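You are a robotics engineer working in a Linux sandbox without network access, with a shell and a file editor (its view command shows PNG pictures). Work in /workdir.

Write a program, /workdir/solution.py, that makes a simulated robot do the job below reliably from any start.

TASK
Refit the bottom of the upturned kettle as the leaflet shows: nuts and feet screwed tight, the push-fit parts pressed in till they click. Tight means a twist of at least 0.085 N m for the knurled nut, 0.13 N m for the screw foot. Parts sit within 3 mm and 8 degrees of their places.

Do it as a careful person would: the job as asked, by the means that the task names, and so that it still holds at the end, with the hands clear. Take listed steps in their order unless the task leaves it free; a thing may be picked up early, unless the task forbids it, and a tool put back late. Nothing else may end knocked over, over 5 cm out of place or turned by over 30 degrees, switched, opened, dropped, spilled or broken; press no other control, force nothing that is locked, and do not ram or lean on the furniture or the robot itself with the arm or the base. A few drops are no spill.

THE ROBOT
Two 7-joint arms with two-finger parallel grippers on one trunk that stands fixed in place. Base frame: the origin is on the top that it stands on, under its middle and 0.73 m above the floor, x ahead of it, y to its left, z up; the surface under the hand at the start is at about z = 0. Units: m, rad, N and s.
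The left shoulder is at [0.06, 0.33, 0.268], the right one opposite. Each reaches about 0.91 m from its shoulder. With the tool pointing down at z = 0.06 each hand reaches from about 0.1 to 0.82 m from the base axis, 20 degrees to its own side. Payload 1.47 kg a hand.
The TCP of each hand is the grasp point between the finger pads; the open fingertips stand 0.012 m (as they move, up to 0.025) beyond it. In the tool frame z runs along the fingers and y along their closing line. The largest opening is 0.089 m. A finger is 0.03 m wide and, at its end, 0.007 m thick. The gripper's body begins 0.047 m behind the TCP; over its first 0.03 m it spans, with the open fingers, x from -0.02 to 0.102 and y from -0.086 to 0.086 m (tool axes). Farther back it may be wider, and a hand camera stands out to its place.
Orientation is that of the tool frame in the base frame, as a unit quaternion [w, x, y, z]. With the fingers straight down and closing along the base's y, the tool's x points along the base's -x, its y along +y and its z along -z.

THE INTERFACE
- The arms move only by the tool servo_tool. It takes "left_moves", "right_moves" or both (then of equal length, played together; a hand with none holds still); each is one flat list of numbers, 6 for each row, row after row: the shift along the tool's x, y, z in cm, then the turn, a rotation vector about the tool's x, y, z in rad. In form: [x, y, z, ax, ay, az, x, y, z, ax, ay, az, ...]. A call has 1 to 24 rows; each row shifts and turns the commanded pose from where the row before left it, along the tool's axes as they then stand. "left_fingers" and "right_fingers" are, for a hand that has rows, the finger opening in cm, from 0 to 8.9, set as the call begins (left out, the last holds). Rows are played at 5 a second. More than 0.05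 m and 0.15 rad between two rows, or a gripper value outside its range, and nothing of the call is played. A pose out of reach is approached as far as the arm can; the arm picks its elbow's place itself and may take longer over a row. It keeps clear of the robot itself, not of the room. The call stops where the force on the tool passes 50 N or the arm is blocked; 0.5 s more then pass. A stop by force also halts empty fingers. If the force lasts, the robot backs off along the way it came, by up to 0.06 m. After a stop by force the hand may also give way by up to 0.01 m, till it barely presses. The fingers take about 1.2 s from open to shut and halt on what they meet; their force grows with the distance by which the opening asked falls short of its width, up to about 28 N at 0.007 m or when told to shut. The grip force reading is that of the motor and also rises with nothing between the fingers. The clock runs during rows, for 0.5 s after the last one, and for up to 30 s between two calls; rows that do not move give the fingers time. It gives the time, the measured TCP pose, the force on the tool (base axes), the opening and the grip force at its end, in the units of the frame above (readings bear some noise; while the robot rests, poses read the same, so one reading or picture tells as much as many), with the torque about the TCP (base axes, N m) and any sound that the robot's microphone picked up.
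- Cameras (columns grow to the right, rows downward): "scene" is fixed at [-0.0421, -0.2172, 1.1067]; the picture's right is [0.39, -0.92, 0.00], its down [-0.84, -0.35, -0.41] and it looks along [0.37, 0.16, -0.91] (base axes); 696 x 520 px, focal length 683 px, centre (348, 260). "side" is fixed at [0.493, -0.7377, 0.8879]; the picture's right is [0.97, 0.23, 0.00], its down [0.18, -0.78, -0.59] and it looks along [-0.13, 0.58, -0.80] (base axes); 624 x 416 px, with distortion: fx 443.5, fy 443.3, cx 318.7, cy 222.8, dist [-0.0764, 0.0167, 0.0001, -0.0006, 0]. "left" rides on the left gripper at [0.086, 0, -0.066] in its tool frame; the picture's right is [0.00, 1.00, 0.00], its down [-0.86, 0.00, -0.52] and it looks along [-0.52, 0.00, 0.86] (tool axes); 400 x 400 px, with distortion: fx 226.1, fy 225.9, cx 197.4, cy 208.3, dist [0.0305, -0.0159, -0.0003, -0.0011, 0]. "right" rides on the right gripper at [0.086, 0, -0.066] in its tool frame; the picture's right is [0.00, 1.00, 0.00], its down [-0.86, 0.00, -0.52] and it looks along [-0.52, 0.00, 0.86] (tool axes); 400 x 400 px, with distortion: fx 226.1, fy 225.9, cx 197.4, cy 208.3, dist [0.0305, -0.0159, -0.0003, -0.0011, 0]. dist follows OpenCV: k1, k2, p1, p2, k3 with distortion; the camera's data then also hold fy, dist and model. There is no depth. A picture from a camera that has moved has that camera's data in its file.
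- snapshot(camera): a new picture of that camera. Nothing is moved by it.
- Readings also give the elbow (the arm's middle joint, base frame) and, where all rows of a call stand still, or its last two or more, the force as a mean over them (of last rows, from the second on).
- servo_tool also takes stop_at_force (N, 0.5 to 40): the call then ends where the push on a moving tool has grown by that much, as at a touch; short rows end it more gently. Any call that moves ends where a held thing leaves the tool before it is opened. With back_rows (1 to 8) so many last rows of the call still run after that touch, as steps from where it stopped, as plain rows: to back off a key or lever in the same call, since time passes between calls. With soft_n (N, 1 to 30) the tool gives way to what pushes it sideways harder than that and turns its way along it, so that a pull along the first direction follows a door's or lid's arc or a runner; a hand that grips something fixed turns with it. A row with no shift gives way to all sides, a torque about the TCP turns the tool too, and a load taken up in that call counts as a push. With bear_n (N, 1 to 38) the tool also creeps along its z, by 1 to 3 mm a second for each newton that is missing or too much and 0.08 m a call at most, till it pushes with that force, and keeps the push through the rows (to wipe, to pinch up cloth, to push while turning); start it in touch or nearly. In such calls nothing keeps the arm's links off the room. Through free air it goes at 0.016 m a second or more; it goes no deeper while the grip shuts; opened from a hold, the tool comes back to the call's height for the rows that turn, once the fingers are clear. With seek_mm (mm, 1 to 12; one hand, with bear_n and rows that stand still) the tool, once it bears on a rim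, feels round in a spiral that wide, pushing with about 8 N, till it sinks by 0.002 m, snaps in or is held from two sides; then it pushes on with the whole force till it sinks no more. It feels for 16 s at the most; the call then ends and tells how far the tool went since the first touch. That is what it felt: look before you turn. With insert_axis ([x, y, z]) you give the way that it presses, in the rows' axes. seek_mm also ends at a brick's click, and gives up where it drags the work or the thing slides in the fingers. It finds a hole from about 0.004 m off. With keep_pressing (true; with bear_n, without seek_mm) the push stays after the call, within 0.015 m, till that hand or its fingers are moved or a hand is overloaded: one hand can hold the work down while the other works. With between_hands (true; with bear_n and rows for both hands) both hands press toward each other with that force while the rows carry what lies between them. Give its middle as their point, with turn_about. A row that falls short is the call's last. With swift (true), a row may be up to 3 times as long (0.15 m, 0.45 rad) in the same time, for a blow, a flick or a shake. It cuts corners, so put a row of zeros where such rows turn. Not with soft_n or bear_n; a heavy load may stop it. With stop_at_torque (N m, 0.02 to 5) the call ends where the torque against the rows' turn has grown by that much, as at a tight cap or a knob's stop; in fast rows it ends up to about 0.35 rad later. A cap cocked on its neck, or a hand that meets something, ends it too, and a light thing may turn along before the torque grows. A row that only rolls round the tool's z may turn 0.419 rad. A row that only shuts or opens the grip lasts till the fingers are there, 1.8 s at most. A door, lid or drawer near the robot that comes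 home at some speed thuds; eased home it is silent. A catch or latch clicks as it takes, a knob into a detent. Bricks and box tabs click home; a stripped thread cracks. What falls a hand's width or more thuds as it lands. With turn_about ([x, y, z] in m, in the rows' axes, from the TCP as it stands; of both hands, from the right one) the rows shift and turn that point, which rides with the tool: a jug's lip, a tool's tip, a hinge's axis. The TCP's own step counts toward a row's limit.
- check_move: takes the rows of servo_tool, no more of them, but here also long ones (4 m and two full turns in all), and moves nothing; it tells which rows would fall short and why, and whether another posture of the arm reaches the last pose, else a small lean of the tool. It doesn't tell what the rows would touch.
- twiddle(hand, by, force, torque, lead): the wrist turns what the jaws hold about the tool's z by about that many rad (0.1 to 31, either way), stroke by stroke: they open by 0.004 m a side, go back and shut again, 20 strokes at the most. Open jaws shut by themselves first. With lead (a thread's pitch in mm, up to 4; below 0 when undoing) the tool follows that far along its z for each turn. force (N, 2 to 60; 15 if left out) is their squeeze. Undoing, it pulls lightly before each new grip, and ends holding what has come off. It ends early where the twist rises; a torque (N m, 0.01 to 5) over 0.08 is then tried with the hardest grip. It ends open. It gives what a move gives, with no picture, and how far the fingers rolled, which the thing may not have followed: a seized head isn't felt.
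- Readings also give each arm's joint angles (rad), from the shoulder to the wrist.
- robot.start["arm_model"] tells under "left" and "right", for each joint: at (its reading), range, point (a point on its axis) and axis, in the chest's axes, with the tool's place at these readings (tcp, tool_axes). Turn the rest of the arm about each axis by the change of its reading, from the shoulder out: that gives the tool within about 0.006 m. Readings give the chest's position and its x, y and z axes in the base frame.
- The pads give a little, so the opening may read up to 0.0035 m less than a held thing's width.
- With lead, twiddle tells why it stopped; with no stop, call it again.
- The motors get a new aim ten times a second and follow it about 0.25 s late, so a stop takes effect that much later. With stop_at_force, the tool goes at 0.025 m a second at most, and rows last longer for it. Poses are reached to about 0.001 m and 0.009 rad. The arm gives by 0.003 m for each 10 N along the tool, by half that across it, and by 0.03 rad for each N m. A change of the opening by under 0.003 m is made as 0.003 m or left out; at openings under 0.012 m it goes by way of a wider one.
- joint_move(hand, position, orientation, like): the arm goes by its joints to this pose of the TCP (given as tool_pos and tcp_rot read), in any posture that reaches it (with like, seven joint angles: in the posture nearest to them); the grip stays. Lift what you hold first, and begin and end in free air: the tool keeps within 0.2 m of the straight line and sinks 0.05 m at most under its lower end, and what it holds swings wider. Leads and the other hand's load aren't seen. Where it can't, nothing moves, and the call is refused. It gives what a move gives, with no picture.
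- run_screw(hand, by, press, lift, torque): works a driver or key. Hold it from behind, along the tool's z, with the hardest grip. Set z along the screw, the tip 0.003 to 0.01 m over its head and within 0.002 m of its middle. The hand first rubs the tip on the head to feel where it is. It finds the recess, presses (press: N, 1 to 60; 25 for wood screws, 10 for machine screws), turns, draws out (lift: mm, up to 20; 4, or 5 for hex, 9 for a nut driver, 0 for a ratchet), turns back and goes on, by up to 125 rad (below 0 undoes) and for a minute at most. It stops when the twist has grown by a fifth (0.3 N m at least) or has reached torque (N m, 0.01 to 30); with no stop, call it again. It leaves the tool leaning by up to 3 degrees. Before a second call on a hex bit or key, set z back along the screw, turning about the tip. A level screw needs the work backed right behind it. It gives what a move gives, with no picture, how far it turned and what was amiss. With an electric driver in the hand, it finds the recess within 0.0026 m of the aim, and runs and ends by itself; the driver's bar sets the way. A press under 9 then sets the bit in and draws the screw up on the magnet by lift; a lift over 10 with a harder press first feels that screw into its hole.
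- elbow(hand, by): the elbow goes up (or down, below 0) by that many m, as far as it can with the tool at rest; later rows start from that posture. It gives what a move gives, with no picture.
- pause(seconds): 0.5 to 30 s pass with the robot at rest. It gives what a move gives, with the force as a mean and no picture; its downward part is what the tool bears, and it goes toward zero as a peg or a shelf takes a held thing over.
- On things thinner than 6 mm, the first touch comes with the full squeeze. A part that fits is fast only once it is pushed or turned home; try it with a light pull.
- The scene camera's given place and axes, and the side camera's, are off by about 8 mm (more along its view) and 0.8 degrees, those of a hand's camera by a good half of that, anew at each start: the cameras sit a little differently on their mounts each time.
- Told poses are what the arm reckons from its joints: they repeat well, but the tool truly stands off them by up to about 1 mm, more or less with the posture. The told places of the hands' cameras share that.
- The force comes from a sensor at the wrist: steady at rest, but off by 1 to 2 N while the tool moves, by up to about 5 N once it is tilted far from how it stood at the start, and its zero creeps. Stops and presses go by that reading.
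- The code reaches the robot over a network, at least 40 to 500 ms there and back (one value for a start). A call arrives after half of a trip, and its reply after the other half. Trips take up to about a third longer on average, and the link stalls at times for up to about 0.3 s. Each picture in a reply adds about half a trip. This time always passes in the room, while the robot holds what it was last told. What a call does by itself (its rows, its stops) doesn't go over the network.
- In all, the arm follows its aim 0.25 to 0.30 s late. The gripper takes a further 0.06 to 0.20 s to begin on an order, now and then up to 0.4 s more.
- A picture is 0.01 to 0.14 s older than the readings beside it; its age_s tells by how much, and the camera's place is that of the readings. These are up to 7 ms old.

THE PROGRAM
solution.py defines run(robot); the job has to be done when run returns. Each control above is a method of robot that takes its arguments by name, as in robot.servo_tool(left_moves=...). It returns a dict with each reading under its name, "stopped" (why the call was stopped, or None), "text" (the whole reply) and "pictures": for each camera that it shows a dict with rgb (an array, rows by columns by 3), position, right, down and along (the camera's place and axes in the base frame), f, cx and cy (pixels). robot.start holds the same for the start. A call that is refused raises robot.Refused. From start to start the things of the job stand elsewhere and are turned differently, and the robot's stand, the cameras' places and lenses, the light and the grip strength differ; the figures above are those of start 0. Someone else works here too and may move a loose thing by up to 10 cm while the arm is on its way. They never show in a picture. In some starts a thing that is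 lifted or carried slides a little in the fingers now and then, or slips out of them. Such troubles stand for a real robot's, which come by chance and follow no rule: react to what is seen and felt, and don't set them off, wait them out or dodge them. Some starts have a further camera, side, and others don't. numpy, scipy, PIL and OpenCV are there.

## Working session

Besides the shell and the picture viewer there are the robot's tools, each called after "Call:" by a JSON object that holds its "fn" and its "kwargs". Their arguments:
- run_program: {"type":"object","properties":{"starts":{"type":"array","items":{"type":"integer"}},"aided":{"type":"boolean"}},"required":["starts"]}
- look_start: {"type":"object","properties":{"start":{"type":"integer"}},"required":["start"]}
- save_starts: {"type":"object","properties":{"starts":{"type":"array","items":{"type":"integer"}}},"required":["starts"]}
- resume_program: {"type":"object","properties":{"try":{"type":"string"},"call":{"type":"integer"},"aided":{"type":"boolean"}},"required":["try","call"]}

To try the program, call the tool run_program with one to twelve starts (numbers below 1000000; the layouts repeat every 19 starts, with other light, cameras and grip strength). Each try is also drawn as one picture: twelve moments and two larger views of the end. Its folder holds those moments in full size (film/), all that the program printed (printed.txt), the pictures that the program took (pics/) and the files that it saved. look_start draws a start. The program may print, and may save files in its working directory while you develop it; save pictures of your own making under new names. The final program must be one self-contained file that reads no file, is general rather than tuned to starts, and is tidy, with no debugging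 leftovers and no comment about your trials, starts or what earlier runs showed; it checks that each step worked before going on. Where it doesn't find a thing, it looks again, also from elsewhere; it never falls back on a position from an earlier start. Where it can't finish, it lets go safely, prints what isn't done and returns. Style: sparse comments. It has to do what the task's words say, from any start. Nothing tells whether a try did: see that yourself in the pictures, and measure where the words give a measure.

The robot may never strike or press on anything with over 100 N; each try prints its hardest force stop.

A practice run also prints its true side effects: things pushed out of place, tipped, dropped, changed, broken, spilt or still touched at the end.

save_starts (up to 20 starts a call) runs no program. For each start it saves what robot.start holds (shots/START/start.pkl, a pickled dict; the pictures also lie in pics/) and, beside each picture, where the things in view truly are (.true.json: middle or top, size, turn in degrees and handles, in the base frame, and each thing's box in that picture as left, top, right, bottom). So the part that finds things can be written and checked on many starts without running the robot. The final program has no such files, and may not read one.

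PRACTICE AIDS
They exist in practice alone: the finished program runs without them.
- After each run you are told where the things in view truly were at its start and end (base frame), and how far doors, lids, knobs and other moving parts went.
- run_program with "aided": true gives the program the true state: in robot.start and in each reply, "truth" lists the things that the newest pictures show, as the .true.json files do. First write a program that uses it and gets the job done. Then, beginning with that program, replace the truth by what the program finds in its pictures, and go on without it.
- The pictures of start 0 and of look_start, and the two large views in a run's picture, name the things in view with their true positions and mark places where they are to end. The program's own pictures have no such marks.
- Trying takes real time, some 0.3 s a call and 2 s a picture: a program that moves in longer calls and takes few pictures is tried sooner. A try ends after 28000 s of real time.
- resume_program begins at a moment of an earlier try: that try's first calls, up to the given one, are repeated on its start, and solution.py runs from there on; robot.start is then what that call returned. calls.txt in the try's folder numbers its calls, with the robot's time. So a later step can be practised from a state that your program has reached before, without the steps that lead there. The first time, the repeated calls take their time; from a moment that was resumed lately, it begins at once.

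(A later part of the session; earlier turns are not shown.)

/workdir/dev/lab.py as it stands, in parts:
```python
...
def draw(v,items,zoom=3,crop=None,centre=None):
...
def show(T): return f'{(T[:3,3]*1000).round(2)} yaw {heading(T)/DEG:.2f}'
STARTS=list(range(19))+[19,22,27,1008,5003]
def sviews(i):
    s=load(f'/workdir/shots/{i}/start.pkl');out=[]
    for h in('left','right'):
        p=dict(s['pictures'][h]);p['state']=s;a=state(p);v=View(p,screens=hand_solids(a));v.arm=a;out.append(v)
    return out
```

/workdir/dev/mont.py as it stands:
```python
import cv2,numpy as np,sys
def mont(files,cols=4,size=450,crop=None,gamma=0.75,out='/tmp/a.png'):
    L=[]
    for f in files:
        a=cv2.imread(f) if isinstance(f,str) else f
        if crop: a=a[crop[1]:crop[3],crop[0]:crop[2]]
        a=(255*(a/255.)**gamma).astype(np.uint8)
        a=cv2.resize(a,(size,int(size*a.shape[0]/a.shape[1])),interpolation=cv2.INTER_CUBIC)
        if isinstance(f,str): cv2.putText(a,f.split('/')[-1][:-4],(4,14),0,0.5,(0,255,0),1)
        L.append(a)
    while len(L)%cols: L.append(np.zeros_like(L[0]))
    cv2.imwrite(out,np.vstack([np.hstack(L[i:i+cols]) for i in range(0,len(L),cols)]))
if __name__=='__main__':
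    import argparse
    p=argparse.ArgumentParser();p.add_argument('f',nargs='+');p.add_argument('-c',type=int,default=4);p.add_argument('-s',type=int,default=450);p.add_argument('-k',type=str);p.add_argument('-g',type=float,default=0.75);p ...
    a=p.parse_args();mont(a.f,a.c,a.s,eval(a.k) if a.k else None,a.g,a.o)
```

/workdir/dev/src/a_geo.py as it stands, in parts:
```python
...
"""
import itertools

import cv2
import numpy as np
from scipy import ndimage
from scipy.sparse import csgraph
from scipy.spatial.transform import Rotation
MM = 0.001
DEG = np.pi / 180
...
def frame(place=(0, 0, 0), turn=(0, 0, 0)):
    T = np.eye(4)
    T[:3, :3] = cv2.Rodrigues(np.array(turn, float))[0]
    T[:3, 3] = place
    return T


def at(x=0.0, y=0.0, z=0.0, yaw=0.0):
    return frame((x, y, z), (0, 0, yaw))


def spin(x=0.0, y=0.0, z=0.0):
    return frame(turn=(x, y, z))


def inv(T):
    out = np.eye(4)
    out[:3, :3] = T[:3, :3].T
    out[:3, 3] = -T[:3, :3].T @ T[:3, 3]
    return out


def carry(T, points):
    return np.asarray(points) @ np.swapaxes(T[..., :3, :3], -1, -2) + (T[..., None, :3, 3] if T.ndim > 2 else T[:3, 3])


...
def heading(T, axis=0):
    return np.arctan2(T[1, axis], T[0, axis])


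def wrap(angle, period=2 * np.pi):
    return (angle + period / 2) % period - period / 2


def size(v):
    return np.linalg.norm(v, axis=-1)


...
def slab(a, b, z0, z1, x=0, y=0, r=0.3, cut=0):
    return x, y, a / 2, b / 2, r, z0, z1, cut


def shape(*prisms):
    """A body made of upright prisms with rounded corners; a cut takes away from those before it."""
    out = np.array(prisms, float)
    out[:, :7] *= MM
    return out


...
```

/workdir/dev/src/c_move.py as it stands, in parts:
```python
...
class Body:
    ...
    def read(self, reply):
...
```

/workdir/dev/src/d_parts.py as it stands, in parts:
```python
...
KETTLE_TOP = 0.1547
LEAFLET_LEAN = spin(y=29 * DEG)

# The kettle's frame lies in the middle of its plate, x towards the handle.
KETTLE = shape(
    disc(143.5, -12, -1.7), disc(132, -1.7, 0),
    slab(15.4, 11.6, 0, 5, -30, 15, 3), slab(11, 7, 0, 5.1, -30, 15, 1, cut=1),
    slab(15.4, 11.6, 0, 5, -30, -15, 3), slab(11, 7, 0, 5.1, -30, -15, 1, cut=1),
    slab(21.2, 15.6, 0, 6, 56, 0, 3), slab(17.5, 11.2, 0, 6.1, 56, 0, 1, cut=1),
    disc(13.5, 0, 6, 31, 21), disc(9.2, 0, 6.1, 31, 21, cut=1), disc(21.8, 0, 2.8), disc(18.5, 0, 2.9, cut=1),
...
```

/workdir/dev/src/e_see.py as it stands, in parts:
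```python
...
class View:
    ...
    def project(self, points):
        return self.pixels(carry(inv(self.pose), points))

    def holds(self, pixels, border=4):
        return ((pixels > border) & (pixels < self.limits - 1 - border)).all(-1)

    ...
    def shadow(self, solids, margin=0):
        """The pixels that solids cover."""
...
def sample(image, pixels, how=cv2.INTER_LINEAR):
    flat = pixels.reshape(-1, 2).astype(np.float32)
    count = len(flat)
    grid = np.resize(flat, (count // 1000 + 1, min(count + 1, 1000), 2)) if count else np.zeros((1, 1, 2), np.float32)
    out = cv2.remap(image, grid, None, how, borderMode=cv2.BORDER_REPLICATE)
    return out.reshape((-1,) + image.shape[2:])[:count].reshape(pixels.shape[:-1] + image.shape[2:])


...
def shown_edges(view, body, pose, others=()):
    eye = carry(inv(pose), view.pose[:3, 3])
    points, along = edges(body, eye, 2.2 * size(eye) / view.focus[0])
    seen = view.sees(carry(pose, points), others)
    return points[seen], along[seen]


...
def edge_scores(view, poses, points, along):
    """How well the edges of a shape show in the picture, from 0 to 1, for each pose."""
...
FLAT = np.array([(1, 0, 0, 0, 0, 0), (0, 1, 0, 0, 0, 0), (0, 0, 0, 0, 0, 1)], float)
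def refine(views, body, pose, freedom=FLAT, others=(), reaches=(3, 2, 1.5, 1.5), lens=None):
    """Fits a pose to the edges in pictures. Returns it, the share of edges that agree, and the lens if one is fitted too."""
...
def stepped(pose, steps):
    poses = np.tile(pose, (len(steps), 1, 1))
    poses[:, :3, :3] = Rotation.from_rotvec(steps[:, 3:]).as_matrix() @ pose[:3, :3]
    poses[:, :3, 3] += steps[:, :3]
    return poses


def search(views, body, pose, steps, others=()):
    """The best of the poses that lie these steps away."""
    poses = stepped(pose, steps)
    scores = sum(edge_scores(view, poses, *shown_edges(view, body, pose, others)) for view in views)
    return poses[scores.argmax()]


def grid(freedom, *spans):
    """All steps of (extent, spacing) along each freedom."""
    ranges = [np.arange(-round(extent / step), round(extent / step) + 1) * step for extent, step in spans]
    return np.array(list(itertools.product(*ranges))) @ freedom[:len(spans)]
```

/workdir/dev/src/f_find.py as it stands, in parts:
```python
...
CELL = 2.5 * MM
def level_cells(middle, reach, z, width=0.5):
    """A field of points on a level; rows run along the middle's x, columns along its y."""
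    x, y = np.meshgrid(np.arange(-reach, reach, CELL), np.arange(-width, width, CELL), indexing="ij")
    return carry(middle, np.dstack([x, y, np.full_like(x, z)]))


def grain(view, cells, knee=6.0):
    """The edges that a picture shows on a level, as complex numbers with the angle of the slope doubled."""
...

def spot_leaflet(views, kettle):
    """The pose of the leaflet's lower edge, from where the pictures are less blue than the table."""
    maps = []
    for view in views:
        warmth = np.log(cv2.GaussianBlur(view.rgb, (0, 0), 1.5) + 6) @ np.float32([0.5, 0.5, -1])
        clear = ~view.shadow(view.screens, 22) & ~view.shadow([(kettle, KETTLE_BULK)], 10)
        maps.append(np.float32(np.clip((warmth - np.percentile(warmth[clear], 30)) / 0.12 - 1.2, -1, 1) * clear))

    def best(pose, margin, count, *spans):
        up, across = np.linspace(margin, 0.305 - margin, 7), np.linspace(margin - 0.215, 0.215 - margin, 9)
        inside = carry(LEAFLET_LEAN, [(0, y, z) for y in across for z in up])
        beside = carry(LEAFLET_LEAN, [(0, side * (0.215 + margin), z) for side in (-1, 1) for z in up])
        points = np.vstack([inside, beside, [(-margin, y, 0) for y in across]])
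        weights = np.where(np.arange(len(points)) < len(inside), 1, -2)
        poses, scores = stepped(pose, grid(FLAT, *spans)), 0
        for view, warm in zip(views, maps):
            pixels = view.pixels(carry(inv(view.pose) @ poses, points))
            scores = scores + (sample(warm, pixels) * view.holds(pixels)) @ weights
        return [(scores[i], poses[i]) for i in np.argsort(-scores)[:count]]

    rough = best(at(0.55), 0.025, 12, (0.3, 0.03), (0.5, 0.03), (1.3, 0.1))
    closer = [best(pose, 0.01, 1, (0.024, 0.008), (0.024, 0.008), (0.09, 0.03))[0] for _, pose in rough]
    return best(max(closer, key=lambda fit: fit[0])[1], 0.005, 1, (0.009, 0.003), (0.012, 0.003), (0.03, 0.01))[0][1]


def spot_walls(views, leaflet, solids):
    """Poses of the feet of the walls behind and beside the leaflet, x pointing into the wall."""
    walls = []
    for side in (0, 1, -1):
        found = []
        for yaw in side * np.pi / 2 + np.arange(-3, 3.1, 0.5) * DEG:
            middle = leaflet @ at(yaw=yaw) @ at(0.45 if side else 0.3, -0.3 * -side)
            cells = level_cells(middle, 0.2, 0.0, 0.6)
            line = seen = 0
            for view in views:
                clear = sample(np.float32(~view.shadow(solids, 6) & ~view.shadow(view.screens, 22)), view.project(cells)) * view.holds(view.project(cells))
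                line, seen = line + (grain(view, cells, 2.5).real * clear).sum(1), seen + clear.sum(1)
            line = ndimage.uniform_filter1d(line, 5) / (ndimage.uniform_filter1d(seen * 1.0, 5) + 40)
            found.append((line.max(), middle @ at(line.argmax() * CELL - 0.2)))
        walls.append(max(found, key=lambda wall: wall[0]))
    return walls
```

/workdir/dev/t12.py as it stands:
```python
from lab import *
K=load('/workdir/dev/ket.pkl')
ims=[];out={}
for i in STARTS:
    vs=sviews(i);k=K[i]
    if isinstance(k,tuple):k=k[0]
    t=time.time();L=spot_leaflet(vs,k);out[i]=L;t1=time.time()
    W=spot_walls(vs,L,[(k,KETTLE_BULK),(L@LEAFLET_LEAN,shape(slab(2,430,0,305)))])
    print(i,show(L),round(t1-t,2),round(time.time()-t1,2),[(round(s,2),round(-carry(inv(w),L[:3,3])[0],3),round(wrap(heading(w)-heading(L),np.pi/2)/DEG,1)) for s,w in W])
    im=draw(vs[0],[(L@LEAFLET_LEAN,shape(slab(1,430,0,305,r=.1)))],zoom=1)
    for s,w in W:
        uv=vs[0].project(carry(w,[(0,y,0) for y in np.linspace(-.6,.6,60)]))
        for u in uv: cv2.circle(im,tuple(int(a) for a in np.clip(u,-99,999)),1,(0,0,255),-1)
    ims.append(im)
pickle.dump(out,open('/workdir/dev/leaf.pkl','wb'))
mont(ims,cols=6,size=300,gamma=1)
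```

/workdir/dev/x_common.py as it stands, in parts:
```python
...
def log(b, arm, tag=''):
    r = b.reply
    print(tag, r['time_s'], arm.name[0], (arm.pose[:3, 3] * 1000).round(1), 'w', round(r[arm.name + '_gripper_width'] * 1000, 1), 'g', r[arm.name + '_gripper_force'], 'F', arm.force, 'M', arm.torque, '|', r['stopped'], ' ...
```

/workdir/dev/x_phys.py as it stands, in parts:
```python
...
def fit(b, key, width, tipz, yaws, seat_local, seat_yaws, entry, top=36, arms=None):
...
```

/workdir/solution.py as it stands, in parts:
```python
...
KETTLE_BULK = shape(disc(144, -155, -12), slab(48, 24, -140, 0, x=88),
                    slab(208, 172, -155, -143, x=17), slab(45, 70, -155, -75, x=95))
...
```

View /tmp/a.png

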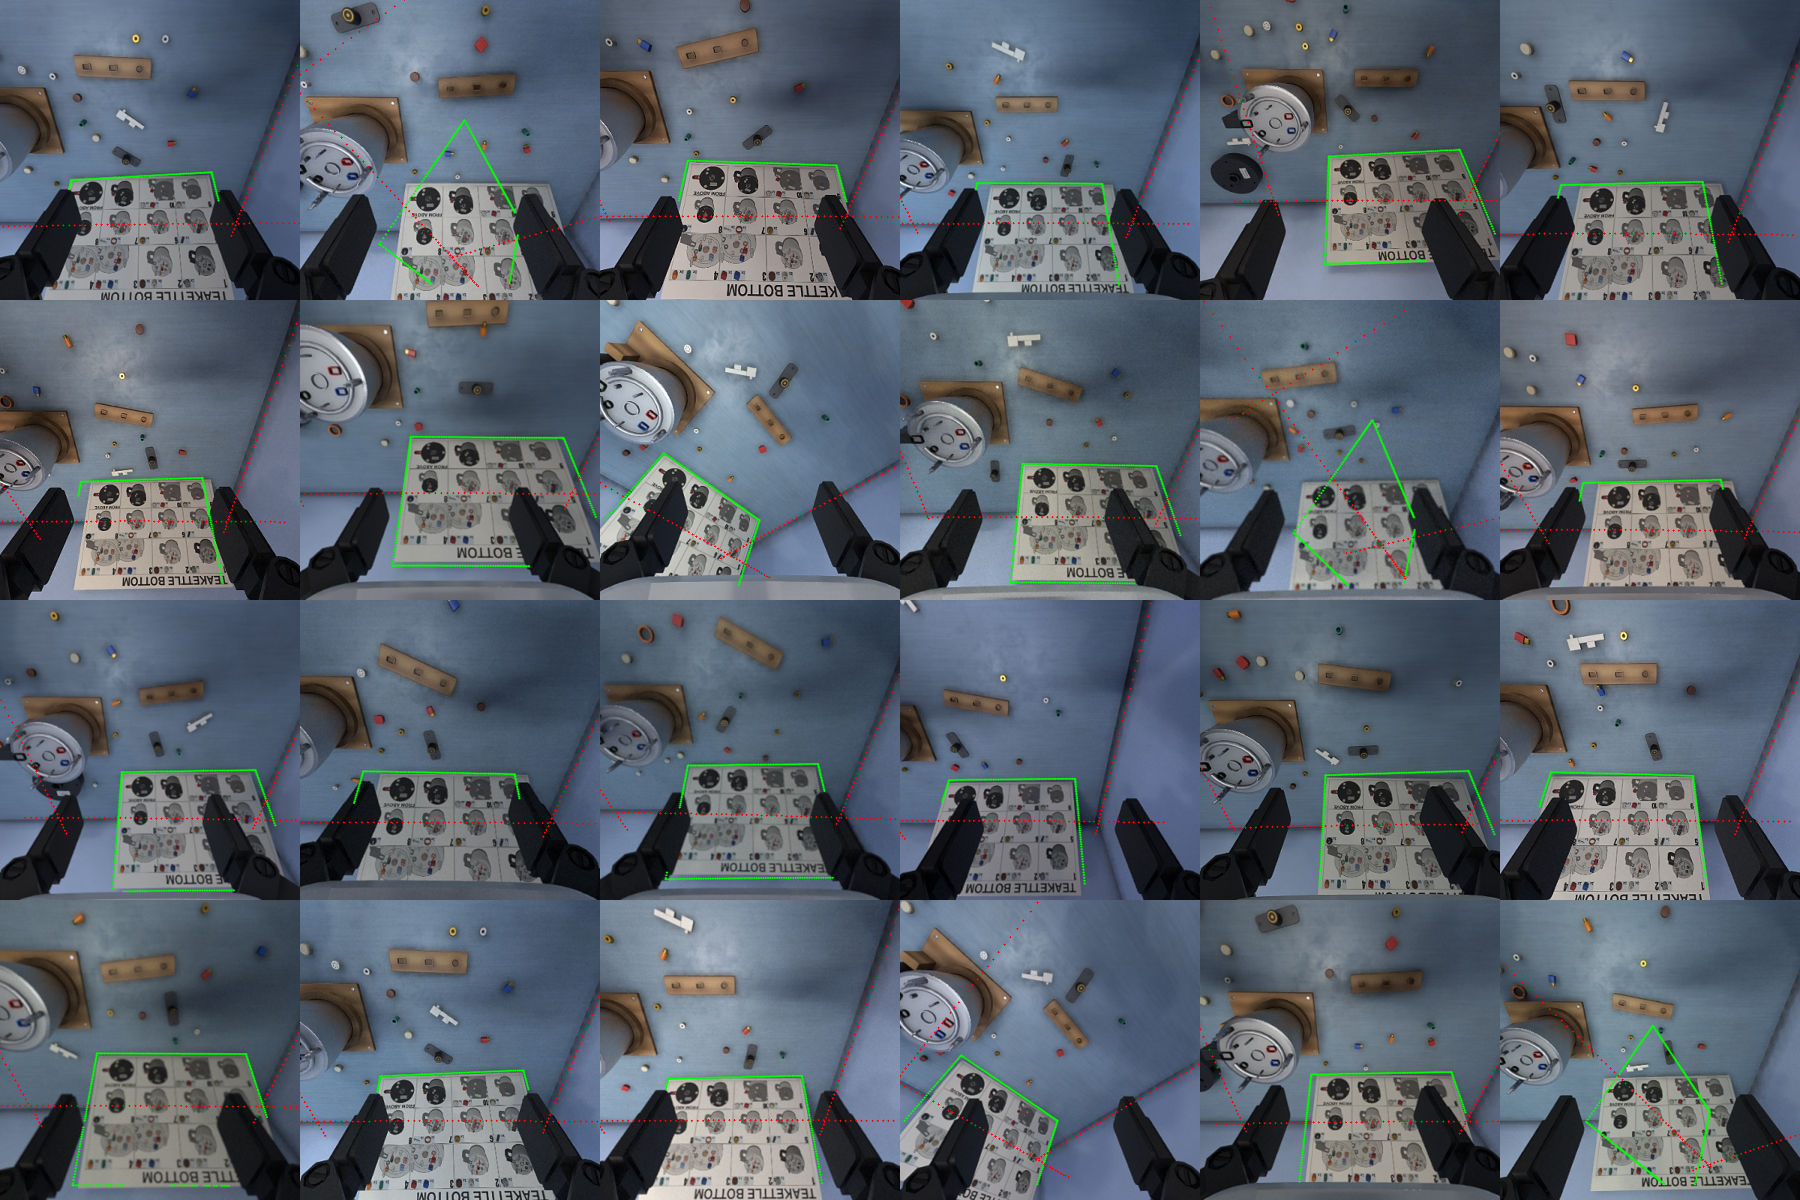

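```bash
cd /workdir && python3 - <<'E'
p='/workdir/dev/src/f_find.py'; s=open(p).read()
s=s[:s.index('def spot_leaflet')]
s+='''def spot_leaflet(views, kettle):
    """The pose of the leaflet's lower edge: its face covers most of what is less blue than the table."""
    maps = []
    for view in views:
        warmth = np.log(cv2.GaussianBlur(view.rgb, (0, 0), 1.5) + 6) @ np.float32([0.5, 0.5, -1])
        clear = ~view.shadow(view.screens, 22) & ~view.shadow([(kettle, KETTLE_BULK)], 10)
        maps.append(np.float32(np.clip((warmth - np.percentile(warmth[clear], 30)) / 0.1 - 1.3, -1, 1) * clear))
    pose = at(0.55)
    for count, spans in ((9, ((0.3, 0.03), (0.5, 0.03), (1.3, 0.1))), (24, ((0.035, 0.007), (0.035, 0.007), (0.1, 0.025))),
                         (40, ((0.006, 0.003), (0.009, 0.003), (0.03, 0.01)))):
        shares = (np.arange(count) + 0.5) / count
        face = np.array([(0, 0.43 * (y - 0.5), 0.305 * z) for y in shares for z in shares])
        poses, scores = stepped(pose, grid(FLAT, *spans)), 0
        for view, warm in zip(views, maps):
            seen = inv(view.pose) @ poses @ LEAFLET_LEAN
            local = carry(seen, face)
            pixels = view.pixels(local)
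            area = (seen[:, :3, 0] * seen[:, :3, 3]).sum(1, keepdims=True) / np.maximum(local[..., 2], 0.1) ** 3
            scores = scores + (sample(warm, pixels) * view.holds(pixels) * area).sum(1)
        pose = poses[scores.argmax()]
    return pose


def spot_walls(views, leaflet, solids):
    """Poses of the feet of the walls behind and beside the leaflet, x pointing into the wall."""
    masks = [np.float32(~view.shadow(solids, 6) & ~view.shadow(view.screens, 22)) for view in views]
    walls = []
    for middle in (at(0.3), at(-0.1, 0.42, yaw=np.pi / 2), at(-0.1, -1.0, yaw=-np.pi / 2)):
        cells = level_cells(leaflet @ middle, 0.2, 0.0, 0.6)
        fields, seen = 0, 0
        for view, mask in zip(views, masks):
            pixels = view.project(cells)
            clear = sample(mask, pixels) * view.holds(pixels)
            fields, seen = fields + grain(view, cells, 2.5).real * clear, seen + clear
        found = []
        for yaw in np.arange(-4, 4.1, 0.5) * DEG:
            shear = np.float32([[1, 0, 0], [yaw, 1, -yaw * cells.shape[1] / 2]])
            line, count = (ndimage.uniform_filter1d(cv2.warpAffine(np.float32(a), shear, a.shape[::-1]).sum(1), 5) for a in (fields, seen))
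            line = line / (count + 40)
            found.append((line.max(), leaflet @ middle @ at(line.argmax() * CELL - 0.2, yaw=yaw)))
        walls.append(max(found, key=lambda wall: wall[0]))
    return walls
'''
open(p,'w').write(s)
E
cd dev && python3 t12.py | sed 's/np.float64//g; s/np.float32//g'
```

```text
0 [576. 170.   0.] yaw 6.88 0.81 0.18 [((0.59), (0.212), (-4.0)), ((0.57), (0.352), (-4.0)), ((0.01), (0.814), (4.0))]
1 [613. 194.   0.] yaw 0.86 0.68 0.13 [((0.66), (0.225), (-1.0)), ((0.33), (0.353), (0.0)), ((0.25), (0.895), (0.0))]
2 [564. 312.   0.] yaw -1.72 0.65 0.13 [((0.49), (0.23), (1.0)), ((0.59), (0.308), (2.0)), ((0.01), (0.87), (0.0))]
3 [625. 230.   0.] yaw 4.01 0.74 0.28 [((0.68), (0.209), (-4.0)), ((0.65), (0.332), (-4.0)), ((0.01), (0.855), (3.5))]
4 [570. 273.   0.] yaw 4.58 0.67 0.15 [((0.61), (0.214), (-4.0)), ((0.4), (0.343), (-3.5)), ((0.33), (0.91), (-4.0))]
5 [603. 325.   0.] yaw -0.00 0.75 0.15 [((0.68), (0.242), (0.0)), ((0.65), (0.288), (0.5)), ((0.23), (0.968), (0.0))]
6 [611. 243.   0.] yaw 2.58 0.64 0.15 [((0.63), (0.225), (-2.5)), ((0.68), (0.321), (-2.0)), ((0.0), (0.802), (-1.5))]
7 [570. 181.   0.] yaw -2.86 0.64 0.13 [((0.66), (0.247), (1.5)), ((0.43), (0.325), (3.0)), ((0.11), (0.91), (2.5))]
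8 [670.  80.   0.] yaw -43.54 0.74 0.14 [((0.64), (0.257), (-3.0)), ((0.5), (0.31), (-1.5)), ((0.0), (0.805), (-4.0))]
9 [573. 306.   0.] yaw -2.58 0.78 0.22 [((0.61), (0.252), (1.5)), ((0.45), (0.296), (4.0)), ((0.02), (0.945), (0.0))]
10 [616. 341.   0.] yaw 2.01 0.78 0.15 [((0.67), (0.217), (-2.0)), ((0.54), (0.317), (-1.5)), ((0.0), (0.883), (4.0))]
11 [600. 240.   0.] yaw 0.00 0.84 0.17 [((0.69), (0.24), (0.0)), ((0.59), (0.322), (1.0)), ((0.15), (0.918), (0.0))]
12 [614. 253.   0.] yaw 1.15 0.9 0.14 [((0.67), (0.227), (-2.0)), ((0.53), (0.298), (0.0)), ((0.26), (0.943), (0.0))]
13 [617. 226.   0.] yaw -0.29 0.68 0.14 [((0.7), (0.217), (0.0)), ((0.55), (0.34), (1.5)), ((0.0), (0.827), (3.5))]
14 [572. 203.   0.] yaw -0.29 0.57 0.14 [((0.61), (0.247), (-2.0)), ((0.65), (0.36), (0.0)), ((0.0), (0.933), (4.0))]
15 [631. 233.   0.] yaw 0.29 0.62 0.14 [((0.54), (0.224), (-4.0)), ((0.63), (0.356), (4.0)), ((0.0), (0.805), (-4.0))]
16 [602. 291.   0.] yaw -1.15 0.55 0.13 [((0.66), (0.23), (2.5)), ((0.44), (0.279), (4.0)), ((0.1), (0.976), (2.0))]
17 [579. 116.   0.] yaw -0.57 0.5 0.12 [((0.59), (0.213), (0.0)), ((0.65), (0.4), (1.5)), ((0.0), (0.805), (-4.0))]
18 [523. 227.   0.] yaw 0.57 0.54 0.21 [((0.62), (0.21), (0.0)), ((0.49), (0.332), (0.0)), ((0.11), (0.925), (0.0))]
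19 [580. 176.   0.] yaw 3.44 0.95 0.16 [((0.64), (0.219), (-4.0)), ((0.6), (0.348), (-2.5)), ((0.0), (0.822), (-4.0))]
22 [627. 233.   0.] yaw 0.57 0.74 0.15 [((0.67), (0.212), (0.0)), ((0.71), (0.337), (0.0)), ((0.02), (0.802), (-1.5))]
27 [674.  74.   0.] yaw -44.12 1.13 0.14 [((0.65), (0.25), (-3.0)), ((0.52), (0.345), (0.0)), ((0.0), (0.805), (-4.0))]
1008 [616. 213.   0.] yaw 0.86 0.65 0.29 [((0.69), (0.22), (0.0)), ((0.4), (0.33), (0.0)), ((0.01), (0.91), (0.0))]
5003 [623. 250.   0.] yaw 0.57 0.91 0.15 [((0.67), (0.22), (-0.5)), ((0.63), (0.328), (0.0)), ((0.01), (0.822), (-3.5))]
```

View /tmp/a.png

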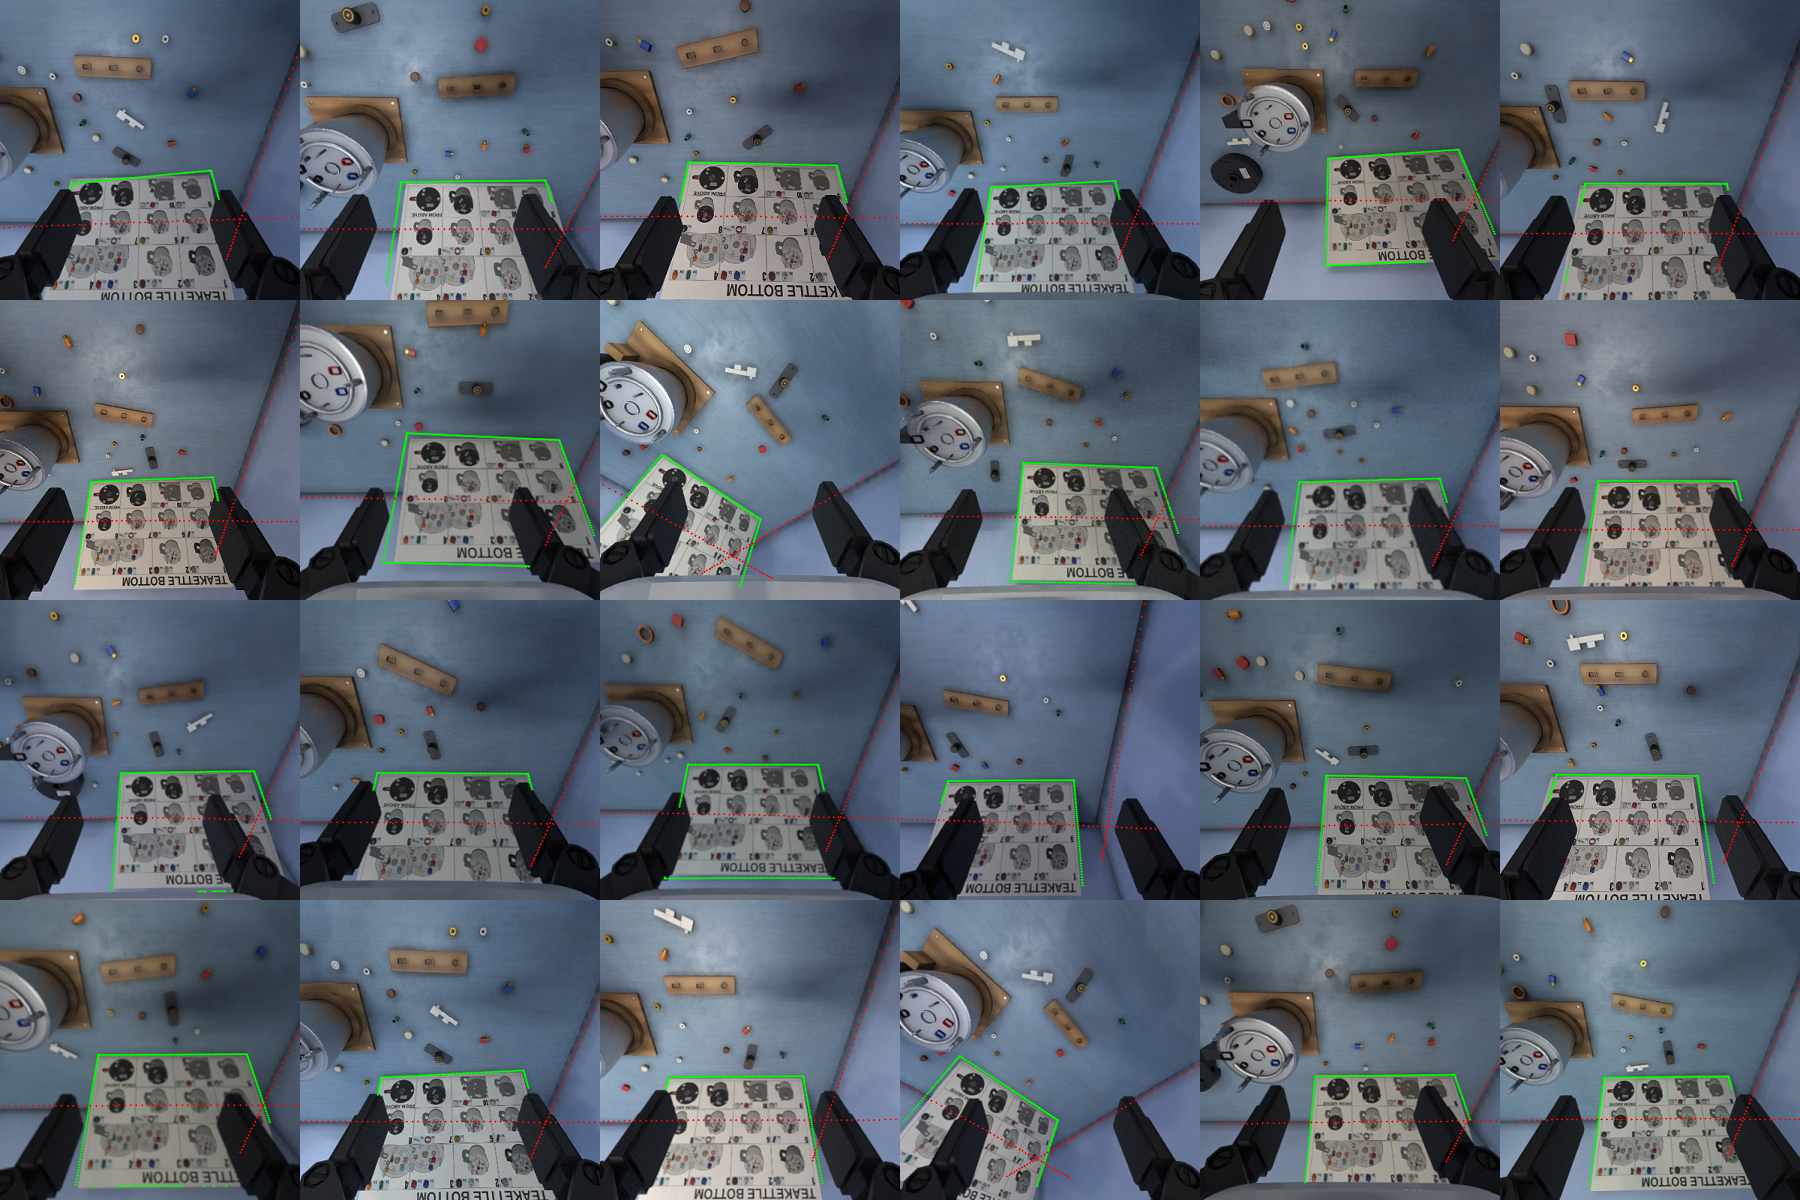

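```bash
cd /workdir && cat > dev/src/f_find.py <<'E'


# ---------------------------------------------------------------- finding the big things

CELL = 2.5 * MM


def level_cells(middle, reach, width, z=0.0):
    """A field of points on a level; rows run along the middle's x, columns along its y."""
    x, y = np.meshgrid(np.arange(-reach, reach, CELL), np.arange(-width, width, CELL), indexing="ij")
    return carry(middle, np.dstack([x, y, np.full_like(x, z)]))


def grain(view, cells, knee):
    """The edges that a picture shows on a level, as complex numbers with the angle of the slope doubled."""
    pixels = view.project(cells)
    plan = cv2.GaussianBlur(sample(view.soft, pixels), (0, 0), 1)
    slope = np.gradient(plan, axis=0) + 1j * np.gradient(plan, axis=1)
    doubled = (slope ** 2).sum(-1)
    return doubled / (np.abs(doubled) + knee ** 2) * view.holds(pixels)


def spot_kettle(view):
    """The kettle's pose from one picture, and how well it fits."""
    cells = level_cells(at(0.45), 0.5, 0.5, KETTLE_TOP)
    field = grain(view, cells, 6.0)
    x, y = np.mgrid[-32:33, -32:33] * CELL
    ring = np.exp(2j * np.arctan2(y, x)) * (np.abs(np.hypot(x, y) - 0.07) < 0.005)
    votes = cv2.filter2D(field.real.copy(), -1, ring.real.copy()) + cv2.filter2D(field.imag.copy(), -1, ring.imag.copy())
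    pose = at(*cells.reshape(-1, 3)[votes.argmax()])
    towards = view.pose[:3, 3] - pose[:3, 3]
    free = np.vstack([FLAT[:2], np.r_[towards / size(towards), 0, 0, 0], FLAT[2]])
    pose = search([view], KETTLE[:2], pose, grid(free, (0.006, 0.0015), (0.006, 0.0015), (0.02, 0.005)))
    steps = grid(FLAT[::-1], (0.14, 0.04), (0.003, 0.003), (0.003, 0.003))
    turned = [search([view], KETTLE[2:], pose @ at(yaw=yaw), steps) for yaw in np.arange(20) * 18 * DEG]
    turned.sort(key=lambda T: -edge_scores(view, T[None], *shown_edges(view, KETTLE[2:], T))[0])
    steps = grid(free, (0.004, 0.001), (0.004, 0.001), (0.008, 0.004))
    return max((refine([view], KETTLE, search([view], KETTLE, T, steps), free)[:2] for T in turned[:3]), key=lambda fit: fit[1])


def fit_lens(views, fits):
    """The camera's true place on the hand, and the kettle's pose, from the kettle as each picture alone shows it."""
    points = np.array([(x, y, z) for x in (-0.05, 0.05) for y in (-0.05, 0.05) for z in (0, 0.02)])
    shown = [view.project(carry(fit, points)) for view, fit in zip(views, fits)]

    def unpack(v):
        return frame(v[:3], v[3:6]), at(v[6], v[7], KETTLE_TOP, v[8])

    def errors(v):
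        lens, kettle = unpack(v)
        off = [view.pixels(carry(inv(view.told @ lens) @ kettle, points)) - pixels for view, pixels in zip(views, shown)]
        return np.r_[np.ravel(off), v[:6] / 0.01]

    lens, kettle = unpack(optimize.least_squares(errors, np.r_[np.zeros(6), fits[0][:2, 3], heading(fits[0])], loss="soft_l1").x)
    for view in views:
        view.pose = view.told @ lens
    return refine(views, KETTLE, kettle, reaches=(2.5, 2, 1.5, 1.5), lens=lens)


def warmth_map(view, clear):
    """From -1 for the blue of the table and the walls to 1 for what is clearly less blue."""
    warmth = np.log(cv2.GaussianBlur(view.rgb, (0, 0), 1.5) + 6) @ np.float32([0.5, 0.5, -1])
    return np.float32(np.clip((warmth - np.percentile(warmth[clear], 30)) / 0.1 - 1.3, -1, 1) * clear)


def spot_leaflet(views, masks):
    """The pose of the leaflet's lower edge: its face covers most of what is less blue than the table."""
    maps = [warmth_map(view, mask) for view, mask in zip(views, masks)]
    pose = at(0.55)
    for count, spans in (9, [(0.3, 0.03), (0.5, 0.03), (1.3, 0.1)]), (24, [(0.035, 0.007), (0.035, 0.007), (0.1, 0.025)]):
        shares = (np.arange(count) + 0.5) / count
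        face = np.array([(0, 0.43 * (y - 0.5), 0.305 * z) for y in shares for z in shares])
        poses, scores = stepped(pose, grid(FLAT, *spans)), 0
        for view, warm in zip(views, maps):
            seen = inv(view.pose) @ poses @ LEAFLET_LEAN
            local = carry(seen, face)
            pixels = view.pixels(local)
            area = (seen[:, :3, 0] * seen[:, :3, 3]).sum(1, keepdims=True) / np.maximum(local[..., 2], 0.1) ** 3
            scores = scores + (sample(warm, pixels) * view.holds(pixels) * area).sum(1)
        pose = poses[scores.argmax()]
    pose = search(views, LEAFLET, pose @ LEAFLET_LEAN, grid(FLAT, (0.016, 0.002), (0.036, 0.004), (0.12, 0.015)))
    return pose @ inv(LEAFLET_LEAN)


def spot_borders(views, masks, leaflet):
    """Where the table ends behind and beside the leaflet, x pointing outwards, and whether a wall stands there."""
    borders = []
    for middle, reach, width in (at(0.3), 0.2, 0.7), (at(-0.25, 0.6, yaw=np.pi / 2), 0.38, 0.4), (at(-0.25, -0.7, yaw=-np.pi / 2), 0.48, 0.4):
        cells = level_cells(leaflet @ middle, reach, width)
        fields = np.zeros((3,) + cells.shape[:2], np.float32)
        for view, mask in zip(views, masks):
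            pixels = view.project(cells)
            clear = sample(np.float32(mask), pixels) * view.holds(pixels)
            fields += clear * np.array([grain(view, cells, 2.5).real, clear, sample(warmth_map(view, mask), pixels)])
        found = []
        for yaw in np.arange(-4, 4.1, 0.5) * DEG:
            shear = np.float32([[1, 0, 0], [yaw, 1, -yaw * cells.shape[1] / 2]])
            line, count, warmth = (ndimage.uniform_filter1d(cv2.warpAffine(a, shear, a.shape[::-1]).sum(1), 5) for a in fields)
            line = line / (count + 60)
            row = line.argmax()
            found.append((line[row], leaflet @ middle @ at(row * CELL - reach, yaw=yaw), warmth[row + 4:row + 24].sum() < 0))
        borders.append(max(found, key=lambda border: border[0]))
    return borders
E
python3 - <<'E'
p='/workdir/dev/src/d_parts.py'; s=open(p).read()
s=s.replace('''LEAFLET_LEAN = spin(y=29 * DEG)
''','''LEAFLET_LEAN = spin(y=29 * DEG)
LEAFLET = shape(slab(0.6, 430, 0, 305))
''')
open(p,'w').write(s)
p='/workdir/dev/src/a_geo.py'; s=open(p).read()
s=s.replace("from scipy import ndimage\n","from scipy import ndimage, optimize\n").replace("import itertools\n","import copy\nimport itertools\n")
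open(p,'w').write(s)
E
cat > dev/t12.py <<'E'
from lab import *
ims=[];out={};K={}
for i in STARTS:
    vs=sviews(i);t0=time.time();k,a=spot_kettle(vs[1]);K[i]=k
    M=[~v.shadow(v.screens,22)&~v.shadow([(k,KETTLE_BULK)],10) for v in vs]
    t=time.time();L=spot_leaflet(vs,M);out[i]=L;t1=time.time()
    W=spot_borders(vs,[m&~v.shadow([(L@LEAFLET_LEAN,LEAFLET)],6) for v,m in zip(vs,M)],L)
    print(i,round(a,2),round(t-t0,1),show(L),round(t1-t,2),round(time.time()-t1,2),[(round(float(s),2),round(-carry(inv(w),L[:3,3])[0],3),round(wrap(heading(w)-heading(L),np.pi/2)/DEG,1),bool(z)) for s,w,z in W])
    im=draw(vs[0],[(L@LEAFLET_LEAN,LEAFLET)],zoom=1)
    for s,w,z in W:
        uv=vs[0].project(carry(w,[(0,y,0) for y in np.linspace(-.6,.6,60)]))
        for u in uv: cv2.circle(im,tuple(int(a) for a in np.clip(u,-99,999)),1,(0,0,255),-1)
    ims.append(im)
pickle.dump(out,open('/workdir/dev/leaf.pkl','wb'))
mont(ims,cols=6,size=300,gamma=1)
E
cd dev && python3 t12.py | sed 's/np.float64//g; s/np.float32//g'
```

```text
0 0.68 1.7 [573. 176.   0.] yaw 1.72 1.3 0.2 [(0.55, (0.225), (-0.5), True), (0.58, (0.341), (-1.5), True), (0.19, (0.661), (4.0), True)]
1 0.56 1.5 [620. 209.   0.] yaw -0.29 1.66 0.24 [(0.59, (0.245), (0.0), True), (0.27, (0.338), (0.0), True), (0.2, (0.908), (0.0), True)]
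2 0.7 1.6 [566. 317.   0.] yaw -2.58 1.54 0.24 [(0.44, (0.227), (2.0), True), (0.52, (0.303), (3.0), True), (0.13, (0.229), (2.0), True)]
3 0.74 1.5 [627. 236.   0.] yaw 0.57 1.56 0.22 [(0.57, (0.203), (0.0), True), (0.6, (0.328), (0.0), True), (0.12, (0.524), (4.0), True)]
4 0.7 1.6 [573. 278.   0.] yaw 3.15 1.57 0.22 [(0.53, (0.247), (-4.0), True), (0.34, (0.319), (-4.0), True), (0.26, (0.914), (-3.0), True)]
5 0.65 1.9 [607. 321.   0.] yaw 1.72 1.35 0.19 [(0.61, (0.237), (-1.5), True), (0.58, (0.293), (-1.0), True), (0.15, (0.766), (4.0), True)]
6 0.71 1.7 [617. 248.   0.] yaw 2.29 1.41 0.21 [(0.51, (0.225), (-3.0), True), (0.62, (0.321), (-1.0), True), (0.16, (0.531), (4.0), True)]
7 0.74 1.5 [583. 191.   0.] yaw -1.15 1.78 0.26 [(0.54, (0.213), (0.0), True), (0.38, (0.313), (3.0), True), (0.17, (0.226), (-1.5), True)]
8 0.7 1.8 [682.  78.   0.] yaw -44.69 1.63 0.2 [(0.53, (0.252), (-2.5), True), (0.46, (0.3), (-0.5), True), (0.27, (0.66), (0.0), True)]
9 0.72 1.5 [583. 316.   0.] yaw -3.15 1.69 0.2 [(0.52, (0.245), (2.0), True), (0.39, (0.263), (3.0), True), (0.19, (0.233), (1.0), True)]
10 0.64 1.5 [622. 351.   0.] yaw 1.43 1.54 0.21 [(0.61, (0.212), (-1.5), True), (0.46, (0.308), (0.0), True), (0.19, (0.624), (3.5), True)]
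11 0.71 1.5 [607. 245.   0.] yaw 1.72 1.49 0.48 [(0.63, (0.235), (-2.0), True), (0.51, (0.318), (0.0), True), (0.14, (0.483), (1.5), True)]
12 0.65 1.6 [615. 263.   0.] yaw 1.15 1.66 0.23 [(0.56, (0.255), (-2.5), True), (0.45, (0.288), (0.0), True), (0.2, (0.953), (0.0), True)]
13 0.7 1.8 [621. 237.   0.] yaw -0.57 1.46 0.21 [(0.63, (0.215), (0.0), True), (0.48, (0.329), (1.5), True), (0.18, (0.733), (3.5), True)]
14 0.7 1.8 [574. 207.   0.] yaw -0.57 2.12 0.22 [(0.49, (0.245), (-1.5), True), (0.58, (0.357), (1.0), True), (0.16, (0.224), (-1.0), True)]
15 0.73 1.8 [637. 233.   0.] yaw -1.15 1.62 0.19 [(0.39, (0.207), (0.0), True), (0.68, (0.339), (1.5), True), (0.13, (0.521), (4.0), True)]
16 0.65 1.6 [610. 291.   0.] yaw -0.86 1.43 0.2 [(0.58, (0.22), (2.5), True), (0.37, (0.279), (4.0), True), (0.13, (0.571), (4.0), True)]
17 0.66 1.8 [583. 121.   0.] yaw -0.86 1.6 0.27 [(0.43, (0.21), (0.0), True), (0.58, (0.396), (2.0), True), (0.2, (0.228), (1.5), True)]
18 0.72 1.7 [524. 236.   0.] yaw -0.86 1.95 0.24 [(0.56, (0.212), (1.0), True), (0.42, (0.325), (0.0), True), (0.13, (0.231), (1.0), True)]
19 0.67 1.8 [582. 181.   0.] yaw 2.01 1.61 0.24 [(0.51, (0.217), (-2.5), True), (0.53, (0.343), (-0.5), True), (0.19, (0.222), (-0.5), True)]
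22 0.65 1.9 [635. 229.   0.] yaw 0.86 2.01 0.34 [(0.58, (0.202), (0.0), True), (0.64, (0.342), (0.0), True), (0.14, (0.716), (-3.5), True)]
27 0.74 1.9 [681.  74.   0.] yaw -45.84 1.52 0.26 [(0.53, (0.257), (-4.0), True), (0.47, (0.341), (2.0), True), (0.12, (0.229), (2.5), True)]
1008 0.7 1.8 [616. 214.   0.] yaw 0.57 1.71 0.23 [(0.57, (0.22), (0.0), True), (0.32, (0.33), (0.0), True), (0.13, (0.226), (-1.5), True)]
5003 0.72 1.5 [623. 248.   0.] yaw 2.58 1.39 0.23 [(0.6, (0.22), (-2.5), True), (0.56, (0.329), (-2.5), True), (0.19, (0.72), (0.0), True)]
```

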